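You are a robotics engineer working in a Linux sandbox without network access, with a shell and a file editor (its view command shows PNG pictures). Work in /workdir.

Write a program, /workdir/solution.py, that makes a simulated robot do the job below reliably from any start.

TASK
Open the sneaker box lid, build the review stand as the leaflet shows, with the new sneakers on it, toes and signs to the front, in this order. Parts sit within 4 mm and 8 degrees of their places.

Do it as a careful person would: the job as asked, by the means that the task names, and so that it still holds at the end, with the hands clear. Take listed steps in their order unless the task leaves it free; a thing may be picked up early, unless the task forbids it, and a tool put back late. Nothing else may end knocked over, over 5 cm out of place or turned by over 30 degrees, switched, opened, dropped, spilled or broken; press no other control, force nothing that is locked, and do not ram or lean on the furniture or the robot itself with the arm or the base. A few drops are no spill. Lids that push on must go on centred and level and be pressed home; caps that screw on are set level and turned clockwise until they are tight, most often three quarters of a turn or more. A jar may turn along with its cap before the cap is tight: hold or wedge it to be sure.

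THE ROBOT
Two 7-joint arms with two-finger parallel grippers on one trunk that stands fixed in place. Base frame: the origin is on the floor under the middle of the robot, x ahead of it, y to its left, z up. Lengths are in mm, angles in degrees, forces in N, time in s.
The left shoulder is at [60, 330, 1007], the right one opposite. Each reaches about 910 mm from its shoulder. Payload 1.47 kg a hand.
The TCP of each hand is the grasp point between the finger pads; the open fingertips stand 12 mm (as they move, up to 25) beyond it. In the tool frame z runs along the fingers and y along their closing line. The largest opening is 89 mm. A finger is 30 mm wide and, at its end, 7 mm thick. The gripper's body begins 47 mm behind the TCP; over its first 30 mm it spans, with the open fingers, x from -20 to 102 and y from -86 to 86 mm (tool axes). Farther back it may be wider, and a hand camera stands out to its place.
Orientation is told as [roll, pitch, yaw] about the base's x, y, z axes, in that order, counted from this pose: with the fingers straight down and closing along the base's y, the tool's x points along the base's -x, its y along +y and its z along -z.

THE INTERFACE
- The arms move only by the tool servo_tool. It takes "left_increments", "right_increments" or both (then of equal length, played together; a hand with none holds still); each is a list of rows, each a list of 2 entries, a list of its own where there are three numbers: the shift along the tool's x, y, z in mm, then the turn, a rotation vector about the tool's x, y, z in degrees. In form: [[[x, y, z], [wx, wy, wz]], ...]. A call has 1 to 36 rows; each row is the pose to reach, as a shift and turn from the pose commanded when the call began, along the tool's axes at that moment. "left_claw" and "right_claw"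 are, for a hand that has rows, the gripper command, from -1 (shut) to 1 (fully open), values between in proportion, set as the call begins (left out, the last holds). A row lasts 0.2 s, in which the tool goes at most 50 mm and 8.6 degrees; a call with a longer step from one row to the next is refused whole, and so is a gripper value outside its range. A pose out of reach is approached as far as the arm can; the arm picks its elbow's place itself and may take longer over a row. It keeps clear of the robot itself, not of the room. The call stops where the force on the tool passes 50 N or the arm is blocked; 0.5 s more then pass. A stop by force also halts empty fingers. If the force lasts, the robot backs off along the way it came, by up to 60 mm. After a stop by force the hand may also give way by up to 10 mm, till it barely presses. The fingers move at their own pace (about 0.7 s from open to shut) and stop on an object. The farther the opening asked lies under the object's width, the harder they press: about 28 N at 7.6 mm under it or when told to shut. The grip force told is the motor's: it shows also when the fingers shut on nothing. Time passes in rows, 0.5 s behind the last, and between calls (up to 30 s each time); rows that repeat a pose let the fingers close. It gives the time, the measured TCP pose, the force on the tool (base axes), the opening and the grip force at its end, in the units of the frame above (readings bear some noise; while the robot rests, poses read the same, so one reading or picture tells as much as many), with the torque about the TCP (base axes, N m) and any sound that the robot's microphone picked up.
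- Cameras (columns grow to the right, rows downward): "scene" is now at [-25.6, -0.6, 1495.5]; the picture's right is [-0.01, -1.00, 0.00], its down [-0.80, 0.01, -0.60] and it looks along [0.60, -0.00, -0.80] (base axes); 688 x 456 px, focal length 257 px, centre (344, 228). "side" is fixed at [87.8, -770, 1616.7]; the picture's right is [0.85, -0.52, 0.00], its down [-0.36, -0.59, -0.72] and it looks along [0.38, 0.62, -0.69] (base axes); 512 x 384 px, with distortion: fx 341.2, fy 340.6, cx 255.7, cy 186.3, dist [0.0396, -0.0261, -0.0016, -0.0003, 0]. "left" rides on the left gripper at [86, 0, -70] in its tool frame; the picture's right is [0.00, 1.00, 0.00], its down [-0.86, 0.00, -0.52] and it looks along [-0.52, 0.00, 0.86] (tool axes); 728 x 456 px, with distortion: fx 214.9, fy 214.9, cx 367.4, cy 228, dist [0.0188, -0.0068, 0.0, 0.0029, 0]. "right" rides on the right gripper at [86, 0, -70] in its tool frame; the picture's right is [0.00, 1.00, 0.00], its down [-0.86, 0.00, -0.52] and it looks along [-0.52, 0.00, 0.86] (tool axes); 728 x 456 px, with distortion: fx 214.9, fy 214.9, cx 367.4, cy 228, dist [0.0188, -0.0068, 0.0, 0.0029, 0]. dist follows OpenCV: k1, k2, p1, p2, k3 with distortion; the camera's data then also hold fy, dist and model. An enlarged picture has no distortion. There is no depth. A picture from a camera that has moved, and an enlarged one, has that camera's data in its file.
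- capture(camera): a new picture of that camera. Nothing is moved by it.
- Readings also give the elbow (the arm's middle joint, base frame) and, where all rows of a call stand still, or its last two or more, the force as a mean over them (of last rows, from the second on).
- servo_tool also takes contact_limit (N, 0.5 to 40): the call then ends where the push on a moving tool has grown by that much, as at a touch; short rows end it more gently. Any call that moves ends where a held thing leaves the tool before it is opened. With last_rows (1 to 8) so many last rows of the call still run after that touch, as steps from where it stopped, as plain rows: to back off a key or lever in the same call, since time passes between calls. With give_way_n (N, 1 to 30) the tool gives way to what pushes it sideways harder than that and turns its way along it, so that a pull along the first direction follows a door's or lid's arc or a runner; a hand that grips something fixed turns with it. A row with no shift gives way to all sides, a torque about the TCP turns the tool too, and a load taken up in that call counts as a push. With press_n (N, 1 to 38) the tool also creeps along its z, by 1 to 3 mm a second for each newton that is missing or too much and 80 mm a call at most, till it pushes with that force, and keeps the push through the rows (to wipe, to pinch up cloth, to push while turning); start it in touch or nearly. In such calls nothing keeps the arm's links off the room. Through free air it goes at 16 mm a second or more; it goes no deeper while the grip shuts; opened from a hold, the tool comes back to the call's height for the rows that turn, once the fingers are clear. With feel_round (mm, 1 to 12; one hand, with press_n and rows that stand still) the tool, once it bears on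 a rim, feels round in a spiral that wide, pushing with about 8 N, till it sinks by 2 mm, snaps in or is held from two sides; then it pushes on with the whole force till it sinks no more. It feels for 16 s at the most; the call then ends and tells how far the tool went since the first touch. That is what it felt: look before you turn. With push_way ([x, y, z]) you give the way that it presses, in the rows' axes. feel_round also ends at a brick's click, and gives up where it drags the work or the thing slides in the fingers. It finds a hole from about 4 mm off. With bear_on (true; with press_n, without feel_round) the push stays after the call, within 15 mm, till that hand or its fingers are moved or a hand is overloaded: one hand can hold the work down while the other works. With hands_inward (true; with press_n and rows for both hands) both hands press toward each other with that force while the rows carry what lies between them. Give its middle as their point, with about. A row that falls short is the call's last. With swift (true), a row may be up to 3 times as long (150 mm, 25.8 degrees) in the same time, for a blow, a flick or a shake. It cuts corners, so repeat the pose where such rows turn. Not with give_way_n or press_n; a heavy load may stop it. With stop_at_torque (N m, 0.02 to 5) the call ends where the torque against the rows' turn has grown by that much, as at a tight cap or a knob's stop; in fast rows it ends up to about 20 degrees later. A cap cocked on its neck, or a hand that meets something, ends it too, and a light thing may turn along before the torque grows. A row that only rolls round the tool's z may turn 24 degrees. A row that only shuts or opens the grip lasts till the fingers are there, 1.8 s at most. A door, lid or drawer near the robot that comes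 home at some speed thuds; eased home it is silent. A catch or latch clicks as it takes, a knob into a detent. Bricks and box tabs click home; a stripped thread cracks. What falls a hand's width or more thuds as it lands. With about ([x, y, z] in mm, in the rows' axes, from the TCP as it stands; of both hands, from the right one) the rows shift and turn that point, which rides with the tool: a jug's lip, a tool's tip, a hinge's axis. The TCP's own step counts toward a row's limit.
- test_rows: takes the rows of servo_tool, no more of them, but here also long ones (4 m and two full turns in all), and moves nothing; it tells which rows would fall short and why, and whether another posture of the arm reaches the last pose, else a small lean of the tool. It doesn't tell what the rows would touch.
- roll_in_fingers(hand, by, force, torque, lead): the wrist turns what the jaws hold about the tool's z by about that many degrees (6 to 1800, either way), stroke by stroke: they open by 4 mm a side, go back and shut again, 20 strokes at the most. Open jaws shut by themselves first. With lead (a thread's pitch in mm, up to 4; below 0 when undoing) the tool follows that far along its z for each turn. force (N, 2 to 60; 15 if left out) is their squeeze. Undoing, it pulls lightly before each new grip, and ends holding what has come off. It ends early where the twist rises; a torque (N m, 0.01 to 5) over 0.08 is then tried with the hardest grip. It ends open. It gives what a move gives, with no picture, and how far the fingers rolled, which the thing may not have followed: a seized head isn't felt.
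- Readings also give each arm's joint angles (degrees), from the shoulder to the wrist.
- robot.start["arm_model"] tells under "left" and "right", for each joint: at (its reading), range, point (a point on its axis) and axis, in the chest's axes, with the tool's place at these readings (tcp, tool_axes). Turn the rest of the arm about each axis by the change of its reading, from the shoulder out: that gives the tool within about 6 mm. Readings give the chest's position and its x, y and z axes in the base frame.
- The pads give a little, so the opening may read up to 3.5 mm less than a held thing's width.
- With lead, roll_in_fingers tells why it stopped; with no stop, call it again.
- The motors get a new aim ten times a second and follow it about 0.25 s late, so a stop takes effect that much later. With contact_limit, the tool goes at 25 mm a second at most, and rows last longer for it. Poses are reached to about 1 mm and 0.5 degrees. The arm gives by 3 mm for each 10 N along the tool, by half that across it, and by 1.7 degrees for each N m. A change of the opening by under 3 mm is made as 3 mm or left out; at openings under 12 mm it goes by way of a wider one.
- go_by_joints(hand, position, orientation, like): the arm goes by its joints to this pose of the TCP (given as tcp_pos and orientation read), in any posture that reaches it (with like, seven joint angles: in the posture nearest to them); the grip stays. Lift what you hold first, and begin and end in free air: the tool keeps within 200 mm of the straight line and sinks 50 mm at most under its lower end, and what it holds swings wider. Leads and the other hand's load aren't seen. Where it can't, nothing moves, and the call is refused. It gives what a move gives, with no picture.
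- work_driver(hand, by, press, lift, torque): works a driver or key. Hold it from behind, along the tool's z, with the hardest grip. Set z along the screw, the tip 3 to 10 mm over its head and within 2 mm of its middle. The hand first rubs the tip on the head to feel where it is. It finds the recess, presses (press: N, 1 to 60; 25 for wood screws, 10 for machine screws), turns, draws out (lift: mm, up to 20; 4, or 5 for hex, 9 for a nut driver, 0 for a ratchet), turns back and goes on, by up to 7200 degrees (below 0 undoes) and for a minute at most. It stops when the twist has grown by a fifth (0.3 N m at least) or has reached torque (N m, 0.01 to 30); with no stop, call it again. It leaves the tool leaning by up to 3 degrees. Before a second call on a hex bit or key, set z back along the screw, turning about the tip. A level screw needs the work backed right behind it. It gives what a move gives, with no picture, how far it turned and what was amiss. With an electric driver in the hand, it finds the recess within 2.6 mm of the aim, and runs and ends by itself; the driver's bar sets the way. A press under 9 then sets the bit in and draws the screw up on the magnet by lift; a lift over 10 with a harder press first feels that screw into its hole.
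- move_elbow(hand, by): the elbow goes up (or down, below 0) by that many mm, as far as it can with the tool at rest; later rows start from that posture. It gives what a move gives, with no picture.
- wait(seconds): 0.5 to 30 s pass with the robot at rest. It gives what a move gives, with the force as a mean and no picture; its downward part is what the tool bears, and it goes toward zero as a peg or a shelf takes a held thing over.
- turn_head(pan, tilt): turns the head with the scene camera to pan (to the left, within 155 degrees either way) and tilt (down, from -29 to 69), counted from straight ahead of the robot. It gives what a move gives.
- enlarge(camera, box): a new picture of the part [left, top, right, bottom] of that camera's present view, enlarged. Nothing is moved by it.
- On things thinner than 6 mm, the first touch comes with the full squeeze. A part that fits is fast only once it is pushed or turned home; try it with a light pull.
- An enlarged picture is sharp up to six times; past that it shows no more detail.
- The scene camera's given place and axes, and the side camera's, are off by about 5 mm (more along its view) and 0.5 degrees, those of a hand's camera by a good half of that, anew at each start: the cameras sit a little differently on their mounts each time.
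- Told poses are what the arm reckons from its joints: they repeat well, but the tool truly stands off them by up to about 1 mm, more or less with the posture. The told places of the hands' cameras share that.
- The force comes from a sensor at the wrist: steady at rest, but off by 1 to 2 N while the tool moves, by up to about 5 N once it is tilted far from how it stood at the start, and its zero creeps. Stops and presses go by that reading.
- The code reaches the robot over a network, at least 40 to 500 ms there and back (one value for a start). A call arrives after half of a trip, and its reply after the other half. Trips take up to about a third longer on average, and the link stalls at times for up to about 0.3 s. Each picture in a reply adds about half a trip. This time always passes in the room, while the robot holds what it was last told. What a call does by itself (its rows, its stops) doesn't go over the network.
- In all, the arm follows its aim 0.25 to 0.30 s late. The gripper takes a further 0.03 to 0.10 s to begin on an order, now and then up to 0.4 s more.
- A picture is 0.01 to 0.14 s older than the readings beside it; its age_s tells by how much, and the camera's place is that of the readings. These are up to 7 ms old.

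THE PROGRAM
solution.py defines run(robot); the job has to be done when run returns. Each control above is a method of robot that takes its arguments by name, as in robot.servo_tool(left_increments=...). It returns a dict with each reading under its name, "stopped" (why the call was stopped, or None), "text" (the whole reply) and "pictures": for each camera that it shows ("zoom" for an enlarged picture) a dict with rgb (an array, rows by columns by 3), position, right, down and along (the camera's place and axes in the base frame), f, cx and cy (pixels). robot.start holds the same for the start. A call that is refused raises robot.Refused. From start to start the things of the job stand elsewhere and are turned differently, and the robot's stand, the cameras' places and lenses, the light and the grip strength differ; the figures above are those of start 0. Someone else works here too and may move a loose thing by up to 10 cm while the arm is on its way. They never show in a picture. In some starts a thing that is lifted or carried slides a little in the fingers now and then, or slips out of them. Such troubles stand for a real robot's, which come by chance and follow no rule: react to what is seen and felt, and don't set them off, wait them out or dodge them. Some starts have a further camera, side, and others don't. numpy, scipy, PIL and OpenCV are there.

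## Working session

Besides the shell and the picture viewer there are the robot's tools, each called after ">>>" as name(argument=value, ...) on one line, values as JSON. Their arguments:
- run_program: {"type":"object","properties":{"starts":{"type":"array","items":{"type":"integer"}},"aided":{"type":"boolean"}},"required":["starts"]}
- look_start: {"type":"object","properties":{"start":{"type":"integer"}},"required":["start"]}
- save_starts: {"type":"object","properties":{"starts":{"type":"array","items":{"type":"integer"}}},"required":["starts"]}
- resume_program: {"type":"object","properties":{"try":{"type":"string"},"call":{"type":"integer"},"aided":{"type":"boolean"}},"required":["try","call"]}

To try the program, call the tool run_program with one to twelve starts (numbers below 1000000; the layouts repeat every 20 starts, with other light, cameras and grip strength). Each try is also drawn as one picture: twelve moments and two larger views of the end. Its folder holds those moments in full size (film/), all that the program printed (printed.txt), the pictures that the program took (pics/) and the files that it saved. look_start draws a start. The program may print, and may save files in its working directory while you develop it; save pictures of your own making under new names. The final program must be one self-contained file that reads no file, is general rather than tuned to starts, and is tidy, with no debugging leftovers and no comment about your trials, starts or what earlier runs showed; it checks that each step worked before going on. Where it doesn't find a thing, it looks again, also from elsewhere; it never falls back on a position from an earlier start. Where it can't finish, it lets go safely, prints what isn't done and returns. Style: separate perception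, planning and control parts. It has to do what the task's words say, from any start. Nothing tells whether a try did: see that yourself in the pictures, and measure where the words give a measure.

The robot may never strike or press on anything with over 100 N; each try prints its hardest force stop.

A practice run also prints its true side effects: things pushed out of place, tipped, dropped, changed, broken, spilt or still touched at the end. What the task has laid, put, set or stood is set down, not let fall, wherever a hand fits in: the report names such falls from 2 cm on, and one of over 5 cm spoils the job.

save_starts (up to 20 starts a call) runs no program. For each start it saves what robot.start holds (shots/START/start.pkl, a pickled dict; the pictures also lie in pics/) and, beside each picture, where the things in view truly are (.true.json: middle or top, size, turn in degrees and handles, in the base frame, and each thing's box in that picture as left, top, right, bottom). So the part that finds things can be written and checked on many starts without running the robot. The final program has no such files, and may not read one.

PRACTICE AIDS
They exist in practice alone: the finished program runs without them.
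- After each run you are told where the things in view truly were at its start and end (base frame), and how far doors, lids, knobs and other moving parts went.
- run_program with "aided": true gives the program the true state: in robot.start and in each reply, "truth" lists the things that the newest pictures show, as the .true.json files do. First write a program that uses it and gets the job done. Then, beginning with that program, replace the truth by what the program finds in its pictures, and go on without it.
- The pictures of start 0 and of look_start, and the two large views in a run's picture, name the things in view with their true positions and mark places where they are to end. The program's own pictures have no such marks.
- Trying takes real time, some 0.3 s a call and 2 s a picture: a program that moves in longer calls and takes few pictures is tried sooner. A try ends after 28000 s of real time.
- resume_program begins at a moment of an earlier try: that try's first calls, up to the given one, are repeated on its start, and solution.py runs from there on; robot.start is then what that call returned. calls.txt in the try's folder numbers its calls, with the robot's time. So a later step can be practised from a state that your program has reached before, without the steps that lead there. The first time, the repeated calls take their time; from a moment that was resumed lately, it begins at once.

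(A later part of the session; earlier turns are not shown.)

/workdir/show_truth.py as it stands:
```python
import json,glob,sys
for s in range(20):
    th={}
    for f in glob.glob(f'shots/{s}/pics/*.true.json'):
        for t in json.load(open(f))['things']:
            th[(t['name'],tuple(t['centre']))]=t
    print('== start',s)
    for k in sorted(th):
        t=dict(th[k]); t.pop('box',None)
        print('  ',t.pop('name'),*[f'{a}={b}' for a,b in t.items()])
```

```bash
cd /workdir; python3 show_truth.py | tail -n +150 | sed 's/size=\[[^]]*\]//; s/handles.*//'; python3 -c "
import pickle,numpy as np,cv2
for k in range(2):
  ims=[]
  for s in range(k*10,k*10+10):
    d=pickle.load(open(f'shots/{s}/start.pkl','rb'))
    p=d['pictures']['scene'];f=p['f']
    im=p['rgb'][...,::-1]
    M=np.array([[500/f,0,450-344*500/f],[0,500/f,250-228*500/f]])
    im=cv2.warpAffine(im,M,(900,380),flags=cv2.INTER_CUBIC)
    cv2.putText(im,str(s),(5,30),0,1,(0,255,0),2)
    ims.append(im)
  cv2.imwrite(f'pics/all{k}.png',np.vstack([np.hstack(ims[i:i+2]) for i in range(0,10,2)]))
"
```

```text
   sneaker box lid centre=[645.0, 321.0, 831.0] 
   stand base centre=[608.0, 4.0, 728.0]  yaw=93.0 tilt=0 foot_top_z=[716.0, 740.0]
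   title sign centre=[701.0, -225.0, 749.0]  yaw=-90.0 tilt=0 foot_top_z=[716.0, 783.0]
   toe rest centre=[532.0, -396.0, 732.0]  yaw=-138.0 tilt=0 foot_top_z=[716.0, 749.0]
   toe rest centre=[552.0, -220.0, 732.0]  yaw=-107.0 tilt=0 foot_top_z=[716.0, 749.0]
== start 11
   heel rest centre=[496.0, -444.0, 729.0]  yaw=-11.0 tilt=0 foot_top_z=[710.0, 749.0]
   heel rest centre=[726.0, -172.0, 729.0]  yaw=109.0 tilt=0 foot_top_z=[710.0, 749.0]
   long stand post centre=[613.0, -240.0, 761.0]  yaw=-90.0 tilt=0 foot_top_z=[716.0, 806.0]
   long stand post centre=[613.0, -190.0, 761.0]  yaw=-90.0 tilt=0 foot_top_z=[716.0, 806.0]
   score plate centre=[547.0, -335.0, 738.0]  yaw=-90.0 tilt=0 foot_top_z=[716.0, 760.0]
   short stand post centre=[432.0, -258.0, 741.0]  yaw=-27.0 tilt=0 foot_top_z=[716.0, 766.0]
   short stand post centre=[529.0, -76.0, 741.0]  yaw=66.0 tilt=0 foot_top_z=[716.0, 766.0]
   sign mast centre=[613.0, -340.0, 811.0]  yaw=-90.0 tilt=0 foot_top_z=[716.0, 906.0]
   sneaker box lid centre=[495.0, 371.0, 831.0] 
   stand base centre=[495.0, 90.0, 728.0]  yaw=-90.0 tilt=0 foot_top_z=[716.0, 740.0]
   title sign centre=[551.0, -175.0, 749.0]  yaw=-90.0 tilt=0 foot_top_z=[716.0, 783.0]
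   toe rest centre=[358.0, -268.0, 732.0]  yaw=-69.0 tilt=0 foot_top_z=[716.0, 749.0]
   toe rest centre=[462.0, -140.0, 732.0]  yaw=178.0 tilt=0 foot_top_z=[716.0, 749.0]
== start 12
   heel rest centre=[595.0, -273.0, 735.0]  yaw=-88.0 tilt=0 foot_top_z=[716.0, 755.0]
   heel rest centre=[629.0, -532.0, 735.0]  yaw=71.0 tilt=0 foot_top_z=[716.0, 755.0]
   long stand post centre=[763.0, -390.0, 761.0]  yaw=-90.0 tilt=0 foot_top_z=[716.0, 806.0]
   long stand post centre=[763.0, -340.0, 761.0]  yaw=-90.0 tilt=0 foot_top_z=[716.0, 806.0]
   score plate centre=[697.0, -485.0, 738.0]  yaw=-90.0 tilt=0 foot_top_z=[716.0, 760.0]
   short stand post centre=[686.0, -425.0, 741.0]  yaw=170.0 tilt=0 foot_top_z=[716.0, 766.0]
   short stand post centre=[736.0, -236.0, 741.0]  yaw=78.0 tilt=0 foot_top_z=[716.0, 766.0]
   sign mast centre=[763.0, -490.0, 811.0]  yaw=-90.0 tilt=0 foot_top_z=[716.0, 906.0]
   sneaker box lid centre=[645.0, 221.0, 831.0] 
   stand base centre=[645.0, -60.0, 728.0]  yaw=-90.0 tilt=0 foot_top_z=[716.0, 740.0]
   title sign centre=[701.0, -325.0, 749.0]  yaw=-90.0 tilt=0 foot_top_z=[716.0, 783.0]
   toe rest centre=[518.0, -258.0, 732.0]  yaw=85.0 tilt=0 foot_top_z=[716.0, 749.0]
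   toe rest centre=[519.0, -517.0, 732.0]  yaw=-122.0 tilt=0 foot_top_z=[716.0, 749.0]
== start 13
   heel rest centre=[630.0, -185.0, 735.0]  yaw=-90.0 tilt=0 foot_top_z=[716.0, 755.0]
   heel rest centre=[843.0, -299.0, 729.0]  yaw=-150.0 tilt=0 foot_top_z=[710.0, 749.0]
   long stand post centre=[763.0, -290.0, 761.0]  yaw=-90.0 tilt=0 foot_top_z=[716.0, 806.0]
   long stand post centre=[763.0, -240.0, 761.0]  yaw=-90.0 tilt=0 foot_top_z=[716.0, 806.0]
   score plate centre=[697.0, -385.0, 738.0]  yaw=-90.0 tilt=0 foot_top_z=[716.0, 760.0]
   short stand post centre=[770.0, -449.0, 741.0]  yaw=-166.0 tilt=0 foot_top_z=[716.0, 766.0]
   short stand post centre=[836.0, -194.0, 735.0]  yaw=-25.0 tilt=0 foot_top_z=[710.0, 760.0]
   sign mast centre=[763.0, -390.0, 811.0]  yaw=-90.0 tilt=0 foot_top_z=[716.0, 906.0]
   sneaker box lid centre=[645.0, 321.0, 831.0] 
   stand base centre=[645.0, 40.0, 728.0]  yaw=-90.0 tilt=0 foot_top_z=[716.0, 740.0]
   title sign centre=[701.0, -225.0, 749.0]  yaw=-90.0 tilt=0 foot_top_z=[716.0, 783.0]
   toe rest centre=[517.0, -196.0, 732.0]  yaw=124.0 tilt=0 foot_top_z=[716.0, 749.0]
   toe rest centre=[621.0, -423.0, 732.0]  yaw=74.0 tilt=0 foot_top_z=[716.0, 749.0]
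== start 14
   heel rest centre=[616.0, -309.0, 735.0]  yaw=-95.0 tilt=0 foot_top_z=[716.0, 755.0]
   heel rest centre=[824.0, -569.0, 729.0]  yaw=-84.0 tilt=0 foot_top_z=[710.0, 749.0]
   long stand post centre=[763.0, -440.0, 761.0]  yaw=-90.0 tilt=0 foot_top_z=[716.0, 806.0]
   long stand post centre=[763.0, -390.0, 761.0]  yaw=-90.0 tilt=0 foot_top_z=[716.0, 806.0]
   score plate centre=[697.0, -535.0, 738.0]  yaw=-90.0 tilt=0 foot_top_z=[716.0, 760.0]
   short stand post centre=[827.0, -515.0, 718.0]  yaw=15.0 tilt=90 foot_top_z=[710.0, 726.0]
   short stand post centre=[828.0, -385.0, 735.0]  yaw=100.0 tilt=0 foot_top_z=[710.0, 760.0]
   sign mast centre=[763.0, -540.0, 811.0]  yaw=-90.0 tilt=0 foot_top_z=[716.0, 906.0]
   sneaker box lid centre=[645.0, 171.0, 831.0] 
   stand base centre=[645.0, -110.0, 728.0]  yaw=-90.0 tilt=0 foot_top_z=[716.0, 740.0]
   title sign centre=[701.0, -375.0, 749.0]  yaw=-90.0 tilt=0 foot_top_z=[716.0, 783.0]
   toe rest centre=[540.0, -340.0, 732.0]  yaw=-90.0 tilt=0 foot_top_z=[716.0, 749.0]
   toe rest centre=[626.0, -574.0, 732.0]  yaw=8.0 tilt=0 foot_top_z=[716.0, 749.0]
== start 15
   heel rest centre=[569.0, -233.0, 735.0]  yaw=-90.0 tilt=0 foot_top_z=[716.0, 755.0]
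   heel rest centre=[589.0, -511.0, 733.0]  yaw=81.0 tilt=17 foot_top_z=[702.0, 763.0]
   long stand post centre=[702.0, -337.0, 761.0]  yaw=-90.0 tilt=0 foot_top_z=[716.0, 806.0]
   long stand post centre=[702.0, -287.0, 761.0]  yaw=-90.0 tilt=0 foot_top_z=[716.0, 806.0]
   score plate centre=[637.0, -433.0, 738.0]  yaw=-90.0 tilt=0 foot_top_z=[716.0, 760.0]
   short stand post centre=[760.0, -457.0, 718.0]  yaw=-111.0 tilt=90 foot_top_z=[710.0, 726.0]
   short stand post centre=[805.0, -270.0, 735.0]  yaw=-38.0 tilt=0 foot_top_z=[710.0, 760.0]
   sign mast centre=[703.0, -437.0, 811.0]  yaw=-90.0 tilt=0 foot_top_z=[716.0, 906.0]
   sneaker box lid centre=[582.0, 273.0, 831.0] 
   stand base centre=[570.0, -46.0, 728.0]  yaw=-91.0 tilt=0 foot_top_z=[716.0, 740.0]
   title sign centre=[640.0, -273.0, 749.0]  yaw=-90.0 tilt=0 foot_top_z=[716.0, 783.0]
   toe rest centre=[479.0, -238.0, 732.0]  yaw=-90.0 tilt=0 foot_top_z=[716.0, 749.0]
   toe rest centre=[488.0, -407.0, 732.0]  yaw=83.0 tilt=0 foot_top_z=[716.0, 749.0]
== start 16
   heel rest centre=[470.0, -458.0, 735.0]  yaw=-169.0 tilt=0 foot_top_z=[716.0, 755.0]
   heel rest centre=[480.0, -235.0, 735.0]  yaw=-90.0 tilt=0 foot_top_z=[716.0, 755.0]
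   long stand post centre=[613.0, -340.0, 761.0]  yaw=-90.0 tilt=0 foot_top_z=[716.0, 806.0]
   long stand post centre=[613.0, -290.0, 761.0]  yaw=-90.0 tilt=0 foot_top_z=[716.0, 806.0]
   score plate centre=[547.0, -435.0, 738.0]  yaw=-90.0 tilt=0 foot_top_z=[716.0, 760.0]
   short stand post centre=[357.0, -472.0, 741.0]  yaw=51.0 tilt=0 foot_top_z=[716.0, 766.0]
   short stand post centre=[624.0, -186.0, 741.0]  yaw=-19.0 tilt=0 foot_top_z=[716.0, 766.0]
   sign mast centre=[613.0, -440.0, 811.0]  yaw=-90.0 tilt=0 foot_top_z=[716.0, 906.0]
   sneaker box lid centre=[495.0, 271.0, 831.0] 
   stand base centre=[491.0, -41.0, 728.0]  yaw=91.0 tilt=0 foot_top_z=[716.0, 740.0]
   title sign centre=[551.0, -275.0, 749.0]  yaw=-90.0 tilt=0 foot_top_z=[716.0, 783.0]
   toe rest centre=[390.0, -380.0, 732.0]  yaw=-90.0 tilt=0 foot_top_z=[716.0, 749.0]
   toe rest centre=[390.0, -240.0, 732.0]  yaw=-90.0 tilt=0 foot_top_z=[716.0, 749.0]
== start 17
   heel rest centre=[521.0, -342.0, 735.0]  yaw=-25.0 tilt=0 foot_top_z=[716.0, 755.0]
   heel rest centre=[528.0, -538.0, 735.0]  yaw=-11.0 tilt=0 foot_top_z=[716.0, 755.0]
   long stand post centre=[663.0, -390.0, 761.0]  yaw=-90.0 tilt=0 foot_top_z=[716.0, 806.0]
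   long stand post centre=[663.0, -340.0, 761.0]  yaw=-90.0 tilt=0 foot_top_z=[716.0, 806.0]
   score plate centre=[597.0, -485.0, 738.0]  yaw=-90.0 tilt=0 foot_top_z=[716.0, 760.0]
   short stand post centre=[613.0, -227.0, 741.0]  yaw=-132.0 tilt=0 foot_top_z=[716.0, 766.0]
   short stand post centre=[685.0, -530.0, 741.0]  yaw=99.0 tilt=0 foot_top_z=[716.0, 766.0]
   sign mast centre=[663.0, -490.0, 811.0]  yaw=-90.0 tilt=0 foot_top_z=[716.0, 906.0]
   sneaker box lid centre=[545.0, 221.0, 831.0] 
   stand base centre=[521.0, -55.0, 728.0]  yaw=-86.0 tilt=0 foot_top_z=[716.0, 740.0]
   title sign centre=[601.0, -325.0, 749.0]  yaw=-90.0 tilt=0 foot_top_z=[716.0, 783.0]
   toe rest centre=[440.0, -290.0, 732.0]  yaw=-90.0 tilt=0 foot_top_z=[716.0, 749.0]
   toe rest centre=[511.0, -448.0, 732.0]  yaw=157.0 tilt=0 foot_top_z=[716.0, 749.0]
== start 18
   heel rest centre=[560.0, -311.0, 735.0]  yaw=-90.0 tilt=0 foot_top_z=[716.0, 755.0]
   heel rest centre=[560.0, -181.0, 735.0]  yaw=-90.0 tilt=0 foot_top_z=[716.0, 755.0]
   long stand post centre=[692.0, -286.0, 761.0]  yaw=-90.0 tilt=0 foot_top_z=[716.0, 806.0]
   long stand post centre=[692.0, -236.0, 761.0]  yaw=-90.0 tilt=0 foot_top_z=[716.0, 806.0]
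   score plate centre=[626.0, -381.0, 738.0]  yaw=-90.0 tilt=0 foot_top_z=[716.0, 760.0]
   short stand post centre=[752.0, -253.0, 718.0]  yaw=91.0 tilt=90 foot_top_z=[710.0, 726.0]
   short stand post centre=[781.0, -233.0, 735.0]  yaw=-7.0 tilt=0 foot_top_z=[710.0, 760.0]
   sign mast centre=[692.0, -386.0, 811.0]  yaw=-90.0 tilt=0 foot_top_z=[716.0, 906.0]
   sneaker box lid centre=[575.0, 325.0, 831.0] 
   stand base centre=[574.0, 44.0, 728.0]  yaw=-90.0 tilt=0 foot_top_z=[716.0, 740.0]
   title sign centre=[630.0, -221.0, 749.0]  yaw=-90.0 tilt=0 foot_top_z=[716.0, 783.0]
   toe rest centre=[450.0, -183.0, 732.0]  yaw=-26.0 tilt=0 foot_top_z=[716.0, 749.0]
   toe rest centre=[478.0, -357.0, 732.0]  yaw=65.0 tilt=0 foot_top_z=[716.0, 749.0]
== start 19
   heel rest centre=[636.0, -144.0, 735.0]  yaw=96.0 tilt=0 foot_top_z=[716.0, 755.0]
   heel rest centre=[719.0, -543.0, 729.0]  yaw=-173.0 tilt=0 foot_top_z=[710.0, 749.0]
   long stand post centre=[763.0, -290.0, 761.0]  yaw=-90.0 tilt=0 foot_top_z=[716.0, 806.0]
   long stand post centre=[763.0, -240.0, 761.0]  yaw=-90.0 tilt=0 foot_top_z=[716.0, 806.0]
   score plate centre=[697.0, -385.0, 738.0]  yaw=-90.0 tilt=0 foot_top_z=[716.0, 760.0]
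   short stand post centre=[531.0, -309.0, 741.0]  yaw=-43.0 tilt=0 foot_top_z=[716.0, 766.0]
   short stand post centre=[834.0, -237.0, 735.0]  yaw=104.0 tilt=0 foot_top_z=[710.0, 760.0]
   sign mast centre=[763.0, -390.0, 811.0]  yaw=-90.0 tilt=0 foot_top_z=[716.0, 906.0]
   sneaker box lid centre=[645.0, 321.0, 831.0] 
   stand base centre=[645.0, 40.0, 728.0]  yaw=-90.0 tilt=0 foot_top_z=[716.0, 740.0]
   title sign centre=[701.0, -225.0, 749.0]  yaw=-90.0 tilt=0 foot_top_z=[716.0, 783.0]
   toe rest centre=[540.0, -190.0, 732.0]  yaw=-90.0 tilt=0 foot_top_z=[716.0, 749.0]
   toe rest centre=[555.0, -436.0, 732.0]  yaw=-41.0 tilt=0 foot_top_z=[716.0, 749.0]
```

View /workdir/pics/all0.png

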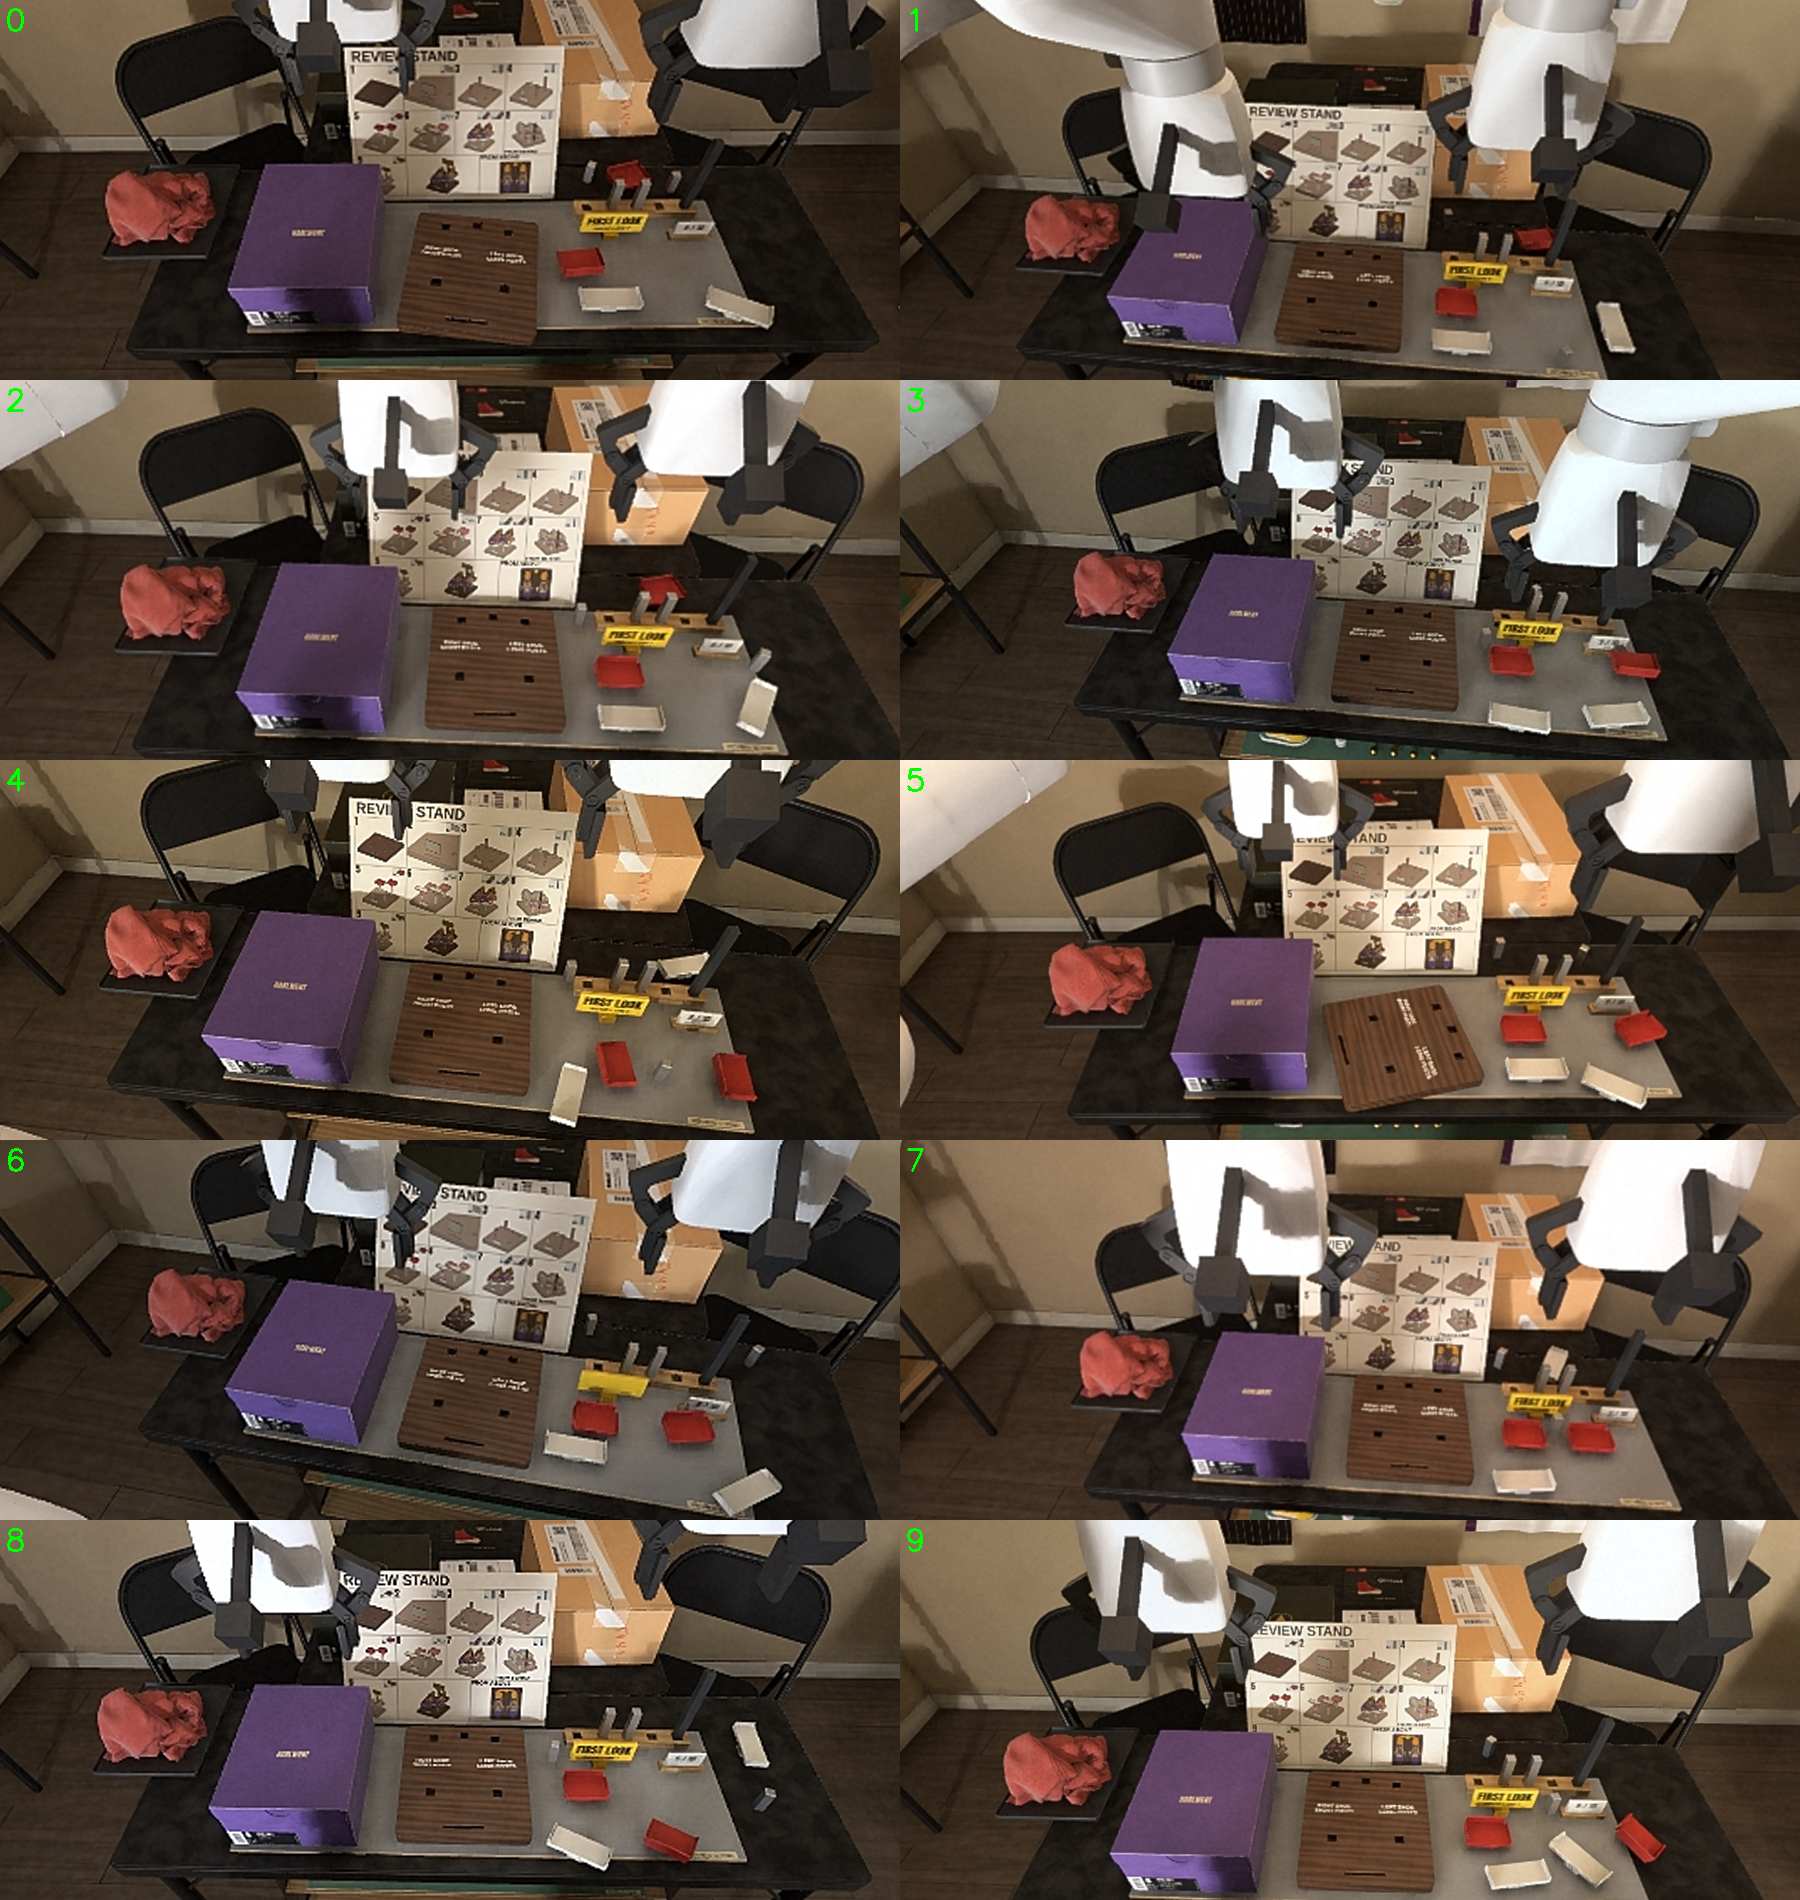

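View /workdir/pics/all1.png

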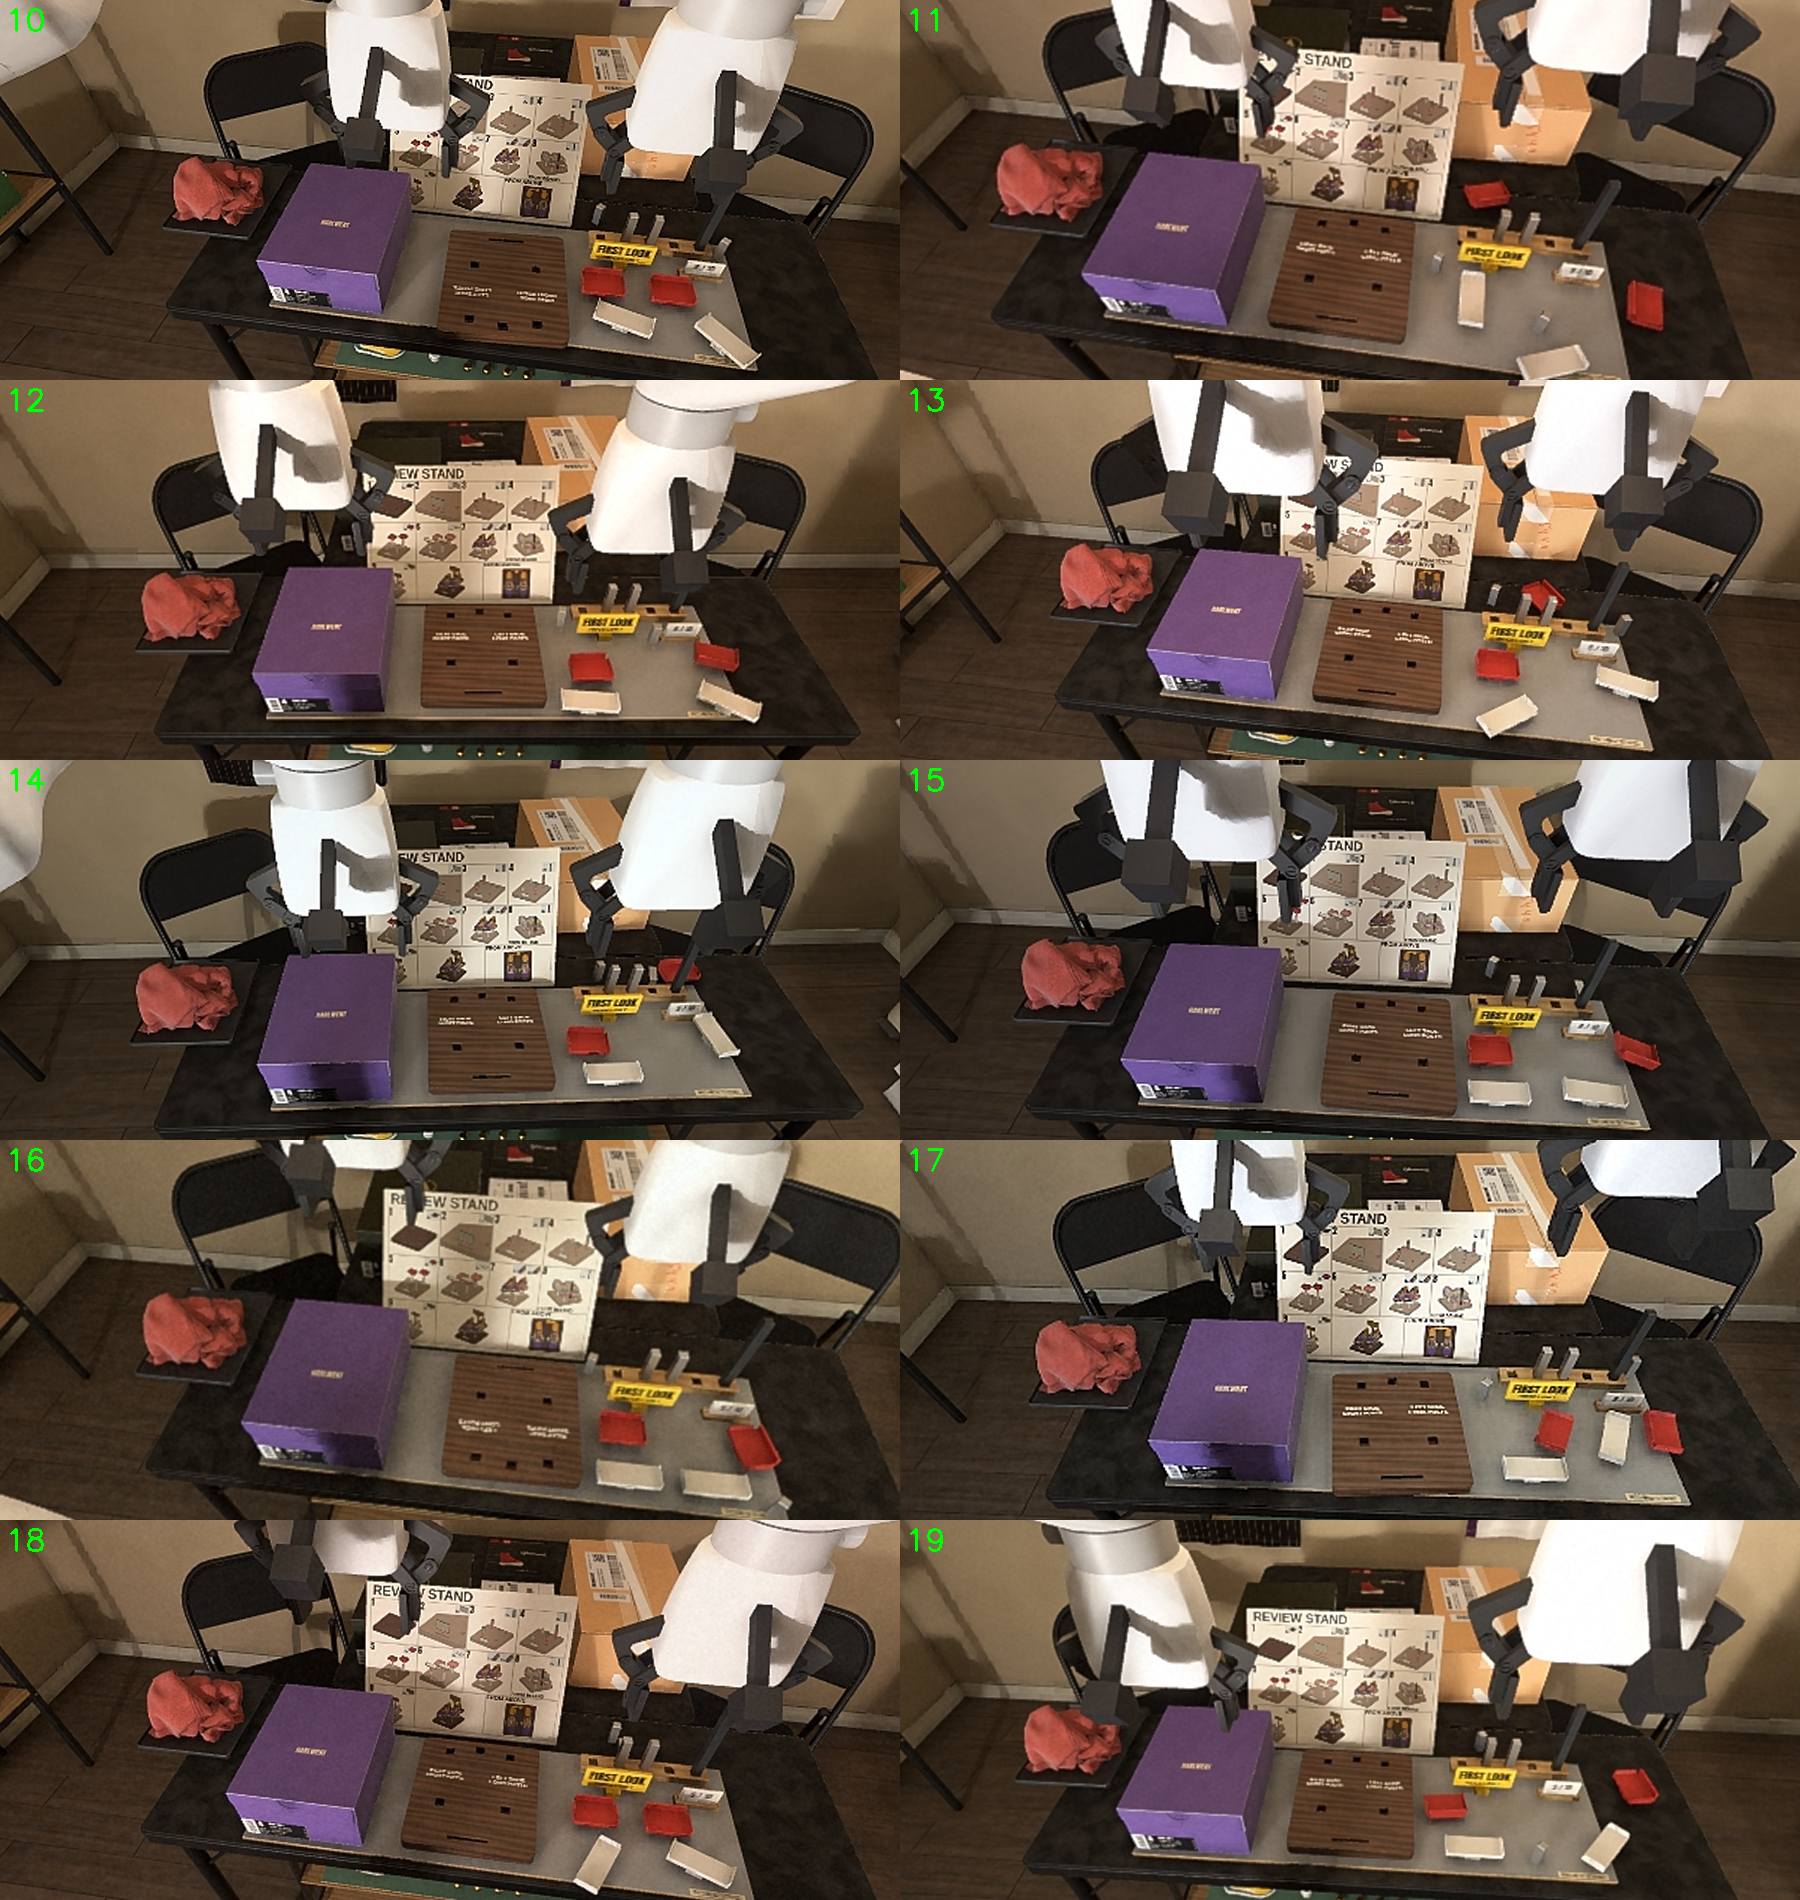

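```bash
cd /workdir; cat > solution.py <<'E'
import numpy as np, pickle, cv2, inspect
from scipy.spatial.transform import Rotation as Rot
R0=np.diag([-1.,1,-1])
def ori2R(o): return Rot.from_euler('xyz',o,degrees=True).as_matrix()@R0
def save(name,p):
    cv2.imwrite(name+'.png',p['rgb'][...,::-1]); pickle.dump(p,open(name+'.pkl','wb'))
def run(robot):
    print([a for a in dir(robot) if not a.startswith('_')])
    r=robot.go_by_joints(hand='left',position=[300,450,1200],orientation=[0,0,0]); print(r['text'])
    r=robot.go_by_joints(hand='right',position=[250,-550,1200],orientation=[0,0,0]); print(r['text'])
    r=robot.capture(camera='scene'); print(r['text']); print(r.keys())
    save('scene',r['pictures']['scene'])
    for i,b in enumerate([[285,120,405,205],[285,120,345,165],[345,120,405,165],[285,160,345,205],[345,160,405,205],[315,200,395,280],[395,165,515,270],[220,175,325,280]]):
        r=robot.enlarge(camera='scene',box=b); print(r['text']); p=r['pictures']['zoom']; print({k:v for k,v in p.items() if k!='rgb'},p['rgb'].shape); save(f'z{i}',p)
E
```

```text
(no output)
```

>>> run_program(starts=[0], aided=true)

```text
start 0: the program ran to its end; ended at 12 s after 11 calls; force stops 0; side effects: none; picture: runs/002_start0/film.png
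truly, at the start (base frame, mm): sneaker box lid middle [545.0, 221.0, 831.0], turned to -0.0 degrees (shut 0.0, open 165.0); stand base middle [504.0, -48.0, 728.0], turned -98.0 degrees; short stand post middle [763.0, -313.0, 735.0], turned -116.0 degrees; short stand post middle [731.0, -486.0, 735.0], turned 91.0 degrees; heel rest middle [520.0, -251.0, 735.0], turned 96.0 degrees; toe rest middle [440.0, -290.0, 732.0], turned -90.0 degrees; long stand post middle [663.0, -340.0, 761.0], turned -90.0 degrees; long stand post middle [663.0, -390.0, 761.0], turned -90.0 degrees; heel rest middle [748.0, -393.0, 729.0], turned -73.0 degrees; toe rest middle [421.0, -512.0, 732.0], turned -116.0 degrees; sign mast middle [663.0, -490.0, 811.0], turned -90.0 degrees; title sign middle [601.0, -325.0, 749.0], turned -90.0 degrees; score plate middle [597.0, -485.0, 738.0], turned -90.0 degrees
truly, at the end (base frame, mm): sneaker box lid middle [545.0, 221.0, 831.0], turned to -0.0 degrees (shut 0.0, open 165.0); stand base middle [504.0, -48.0, 728.0], turned -98.0 degrees; short stand post middle [763.0, -313.0, 735.0], turned -116.0 degrees; short stand post middle [731.0, -486.0, 735.0], turned 91.0 degrees; heel rest middle [520.0, -251.0, 735.0], turned 96.0 degrees; toe rest middle [440.0, -290.0, 732.0], turned -90.0 degrees; long stand post middle [663.0, -340.0, 761.0], turned -90.0 degrees; long stand post middle [663.0, -390.0, 761.0], turned -90.0 degrees; heel rest middle [748.0, -393.0, 729.0], turned -73.0 degrees; toe rest middle [421.0, -512.0, 732.0], turned -116.0 degrees; sign mast middle [663.0, -490.0, 811.0], turned -90.0 degrees; title sign middle [601.0, -325.0, 749.0], turned -90.0 degrees; score plate middle [597.0, -485.0, 738.0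], turned -90.0 degrees
truly, parts that move: sneaker box lid turns from 0 (shut) to 165 (open) degrees: -0 at the start, -0 to -0 on the way, -0 at the end
, 'pictures'])
5.36 times; it has an f, cx and cy of its own
{'position': array([-2.5600e+01, -6.0000e-01,  1.4955e+03]), 'right': array([-0.0072, -1.    ,  0.    ]), 'down': array([-0.7971,  0.0057, -0.6038]), 'along': array([ 0.6038, -0.0043, -0.7972]), 'f': 1379.7, 'cx': 338.6, 'cy': 579.4, 'age_s': 0.119} (456, 688, 3)
10.13 times; it has an f, cx and cy of its own
{'position': array([-2.5600e+01, -6.0000e-01,  1.4955e+03]), 'right': array([-0.0072, -1.    ,  0.    ]), 'down': array([-0.7971,  0.0057, -0.6038]), 'along': array([ 0.6038, -0.0043, -0.7972]), 'f': 2606.1, 'cx': 637.9, 'cy': 1094.4, 'age_s': 0.136} (456, 688, 3)
10.13 times; it has an f, cx and cy of its own
{'position': array([-2.5600e+01, -6.0000e-01,  1.4955e+03]), 'right': array([-0.0072, -1.    ,  0.    ]), 'down': array([-0.7971,  0.0057, -0.6038]), 'along': array([ 0.6038, -0.0043, -0.7972]), 'f': 2606.1, 'cx': 29.9, 'cy': 1094.4, 'age_s': 0.122} (456, 688, 3)
10.13 times; it has an f, cx and cy of its own
{'position': array([-2.5600e+01, -6.0000e-01,  1.4955e+03]), 'right': array([-0.0072, -1.    ,  0.    ]), 'down': array([-0.7971,  0.0057, -0.6038]), 'along': array([ 0.6038, -0.0043, -0.7972]), 'f': 2606.1, 'cx': 637.9, 'cy': 689.1, 'age_s': 0.106} (456, 688, 3)
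10.13 times; it has an f, cx and cy of its own
{'position': array([-2.5600e+01, -6.0000e-01,  1.4955e+03]), 'right': array([-0.0072, -1.    ,  0.    ]), 'down': array([-0.7971,  0.0057, -0.6038]), 'along': array([ 0.6038, -0.0043, -0.7972]), 'f': 2606.1, 'cx': 29.9, 'cy': 689.1, 'age_s': 0.126} (456, 688, 3)
5.70 times; it has an f, cx and cy of its own
{'position': array([-2.5600e+01, -6.0000e-01,  1.4955e+03]), 'right': array([-0.0072, -1.    ,  0.    ]), 'down': array([-0.7971,  0.0057, -0.6038]), 'along': array([ 0.6038, -0.0043, -0.7972]), 'f': 1466.0, 'cx': 281.3, 'cy': 159.6, 'age_s': 0.132} (456, 688, 3)
4.34 times; it has an f, cx and cy of its own
{'position': array([-2.5600e+01, -6.0000e-01,  1.4955e+03]), 'right': array([-0.0072, -1.    ,  0.    ]), 'down': array([-0.7971,  0.0057, -0.6038]), 'along': array([ 0.6038, -0.0043, -0.7972]), 'f': 1116.9, 'cx': -138.1, 'cy': 273.6, 'age_s': 0.116} (456, 688, 3)
4.34 times; it has an f, cx and cy of its own
{'position': array([-2.5600e+01, -6.0000e-01,  1.4955e+03]), 'right': array([-0.0072, -1.    ,  0.    ]), 'down': array([-0.7971,  0.0057, -0.6038]), 'along': array([ 0.6038, -0.0043, -0.7972]), 'f': 1116.9, 'cx': 654.5, 'cy': 230.2, 'age_s': 0.132} (456, 688, 3)
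```

```bash
cd /workdir; ls -R runs | head -80; head -c 3000 runs/002_start0/printed.txt; cat runs/002_start0/calls.txt
```

```text
runs:
002_start0

runs/002_start0:
calls.txt
film
film.png
pics
printed.txt
scene.pkl
scene.png
solution.py
z0.pkl
z0.png
z1.pkl
z1.png
z2.pkl
z2.png
z3.pkl
z3.png
z4.pkl
z4.png
z5.pkl
z5.png
z6.pkl
z6.png
z7.pkl
z7.png

runs/002_start0/film:
00_0s.png
01_0s.png
02_7s.png
03_7s.png
04_7s.png
05_7s.png
06_8s.png
07_8s.png
08_8s.png
09_8s.png
10_12s.png
11_12s.png

runs/002_start0/pics:
000_left.json
000_left.png
000_right.json
000_right.png
000_scene.json
000_scene.png
000_side.json
000_side.png
004_scene.json
004_scene.png
005_zoom.json
005_zoom.png
006_zoom.json
006_zoom.png
007_zoom.json
007_zoom.png
008_zoom.json
008_zoom.png
009_zoom.json
009_zoom.png
010_zoom.json
010_zoom.png
011_zoom.json
011_zoom.png
012_zoom.json
012_zoom.png
['Refused', 'start']
clock: 1.8
left_tcp_pos: [299.5, 450.0, 1199.6]
left_orientation: [-0.3, -0.2, 0.2]
left_wrist_force: [0.4, 0.1, -0.2]
left_ft_torque: [0.0, 0.05, 0.0]
left_finger_gap: 88.8
left_grip_force: 0.0
left_joint angles: [45.5, -48.9, -31.8, 105.7, -26.0, 115.8, -168.6]
left_elbow: [-54.0, 486.0, 1233.0]
right_tcp_pos: [317.9, -228.3, 1242.4]
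right_orientation: [0.1, 0.0, 0.0]
right_wrist_force: [0.1, 0.2, 0.2]
right_ft_torque: [-0.02, 0.01, 0.0]
right_finger_gap: 88.8
right_grip_force: 0.0
right_joint angles: [68.6, -33.0, -24.8, 95.3, -14.5, 114.4, -138.7]
right_elbow: [37.1, -448.9, 1279.0]
chest position: [-0.1, 0.2, 1007.1]
chest axes: [[1.0, 0.0001, 0.0], [-0.0001, 1.0, 0.0], [0.0, 0.0, 1.0]]
head pan, tilt: [-0.4, 52.9]
clock: 7.4
left_tcp_pos: [299.5, 449.9, 1199.5]
left_orientation: [0.0, -0.2, 0.2]
left_wrist_force: [0.0, -0.2, -0.2]
left_ft_torque: [0.04, -0.01, 0.0]
left_finger_gap: 88.8
left_grip_force: 0.0
left_joint angles: [45.4, -48.9, -31.6, 105.8, -26.1, 115.8, -168.5]
left_elbow: [-54.9, 486.0, 1233.0]
right_tcp_pos: [250.0, -550.6, 1199.6]
right_orientation: [-0.1, -0.2, -0.2]
right_wrist_force: [0.1, 0.2, -0.2]
right_ft_torque: [-0.04, 0.01, 0.0]
right_finger_gap: 88.8
right_grip_force: 0.0
right_joint angles: [-125.6, -47.2, 35.4, 103.0, 28.3, 115.3, 93.4]
right_elbow: [193.0, -196.9, 1237.9]
chest position: [-0.1, 0.1, 1007.1]
chest axes: [[1.0, 0.0, 0.0], [0.0, 1.0, 0.0], [0.0, 0.0, 1.0]]
head pan, tilt: [-0.4, 52.9]
taken
dict_keys(['stopped', 'text', 'taken', 'truth', 'pictures'])
5.36 times; it has an f, cx and cy of its own
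{'position': array([-2.5600e+01, -6.0000e-01,  1.4955e+03]), 'right': array([-0.0072, -1.    ,  0.    ]), 'down': array([-0.7971,  0.0057, -0.6038]), 'along': array([ 0.6038, -0.0043, -0.7972]), 'f': 1379.7, 'cx': 338.6, 'cy': 579.4, 'age_s': 0.119} (456, 688, 3)
10.13 times; it has an f, cx and cy of its own
{'position': array([-2.5600e+01, -6.0000e-01,  1.4955e+03]), 'right': array([-0.0072, -1.    ,  0.    ]), 'down': array([-0.7971,  0.0057, -0.6038]), 'along': array([ 0.6038, -0.0043, -0.7972]), 'f': 2606.1, 'cx': 637.9, 'cy': 1094.4, 'age_s': 0.136} (456, 688, 3)
10.13 times; it has an f, cx and cy of its own
{'position': array([-2.5600e+01, -6.0000e-01,  1.4955e+03]), 'right': array([-0.0072, -1.    ,  0.    ]), 'down': array([-0.7971,  0.0057, -0.6038]), 'along': array([ 0.6038, -0.0043, -0.7972]), 'f': 2606.1, 'cx': 29.9, 'cy': 1094.4, 'age_s': 0.122} (456, 688, 3)
10.13 times; it has an f, cx and cy of its own
{'position': array([-2.5600e+01, -6.0000e-01,  1.4955e+03]), 'right': array([-0.0072, -1.    ,  0.    ]), 'down': array([-0.7971,  0.0057, -0.6038]), 'along': array([ 0.6038, -0.0043, -0.7972]), 'f': 2606.1, 'cx': 637.9, 'cy': 689.1, 'age_s': 0.106} (456, 688, 3)
10.13 times; it has an f, cx and cy of its own
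{'position': array([-2.5600e+01, -6.0000e-01,  1.4955e+03]), 'right': array([-0.0072, -1.    ,  0.    ]), 'down': array([-0.7971,  0.0057, -0.6038]), 'along': arr1 1.8 s go_by_joints
2 7.4 s go_by_joints
3 7.8 s capture
4 8.3 s enlarge
5 8.8 s enlarge
6 9.4 s enlarge
7 9.9 s enlarge
8 10.4 s enlarge
9 11.0 s enlarge
10 11.5 s enlarge
11 12.1 s enlarge
```

View /workdir/runs/002_start0/film.png

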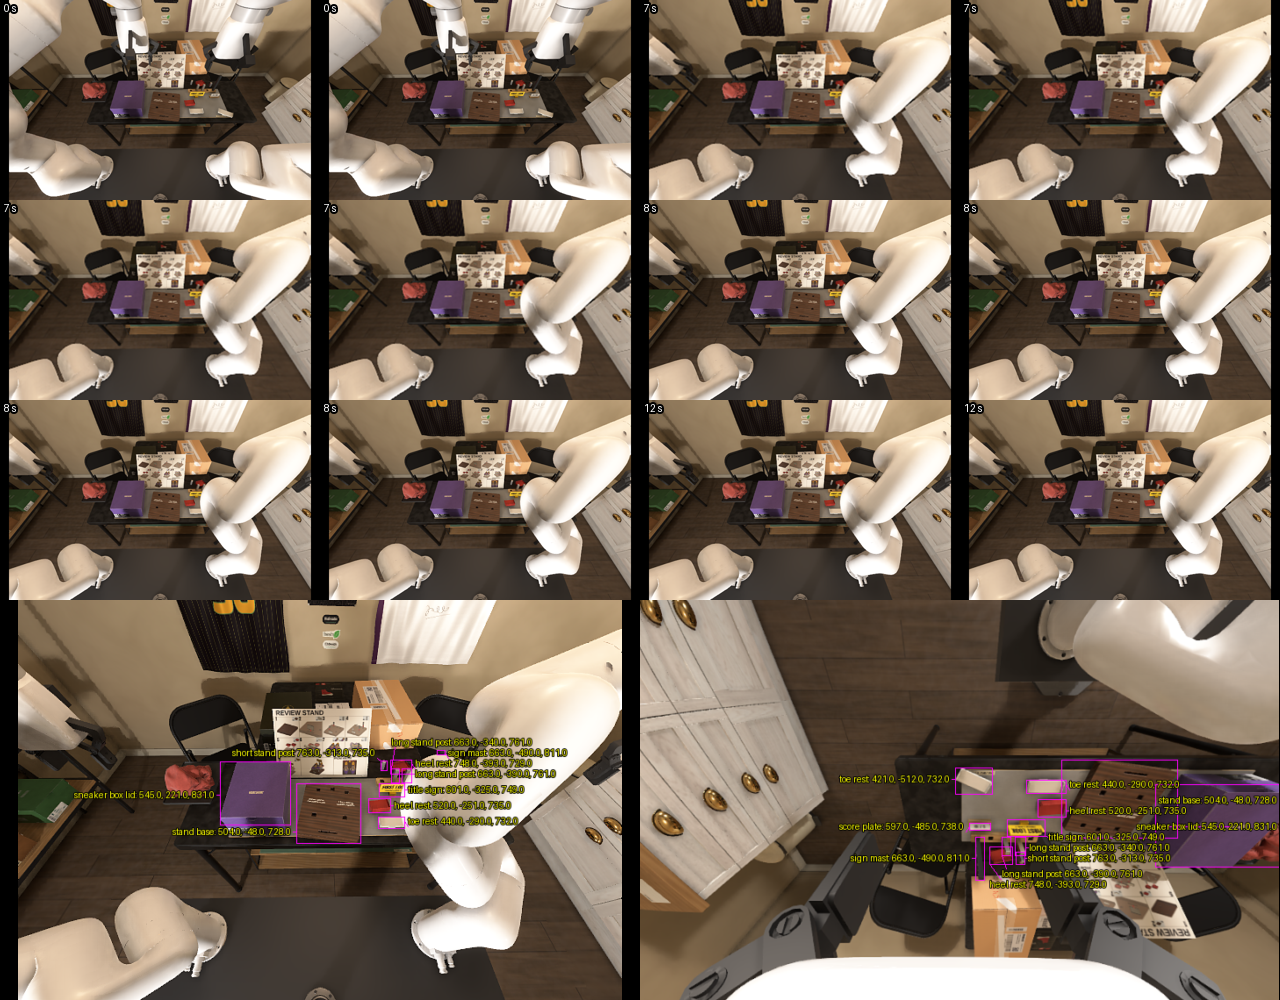

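```bash
cd /workdir/runs/002_start0; python3 -c "
import cv2,numpy as np
I=[cv2.imread(f'z{i}.png') for i in range(8)]
cv2.imwrite('/workdir/pics/leaf.png',np.vstack([np.hstack(I[1:3]),np.hstack(I[3:5])]))
cv2.imwrite('/workdir/pics/zz.png',np.vstack([np.hstack([I[0],I[5]]),np.hstack(I[6:8])]))"
```

```text
(no output)
```

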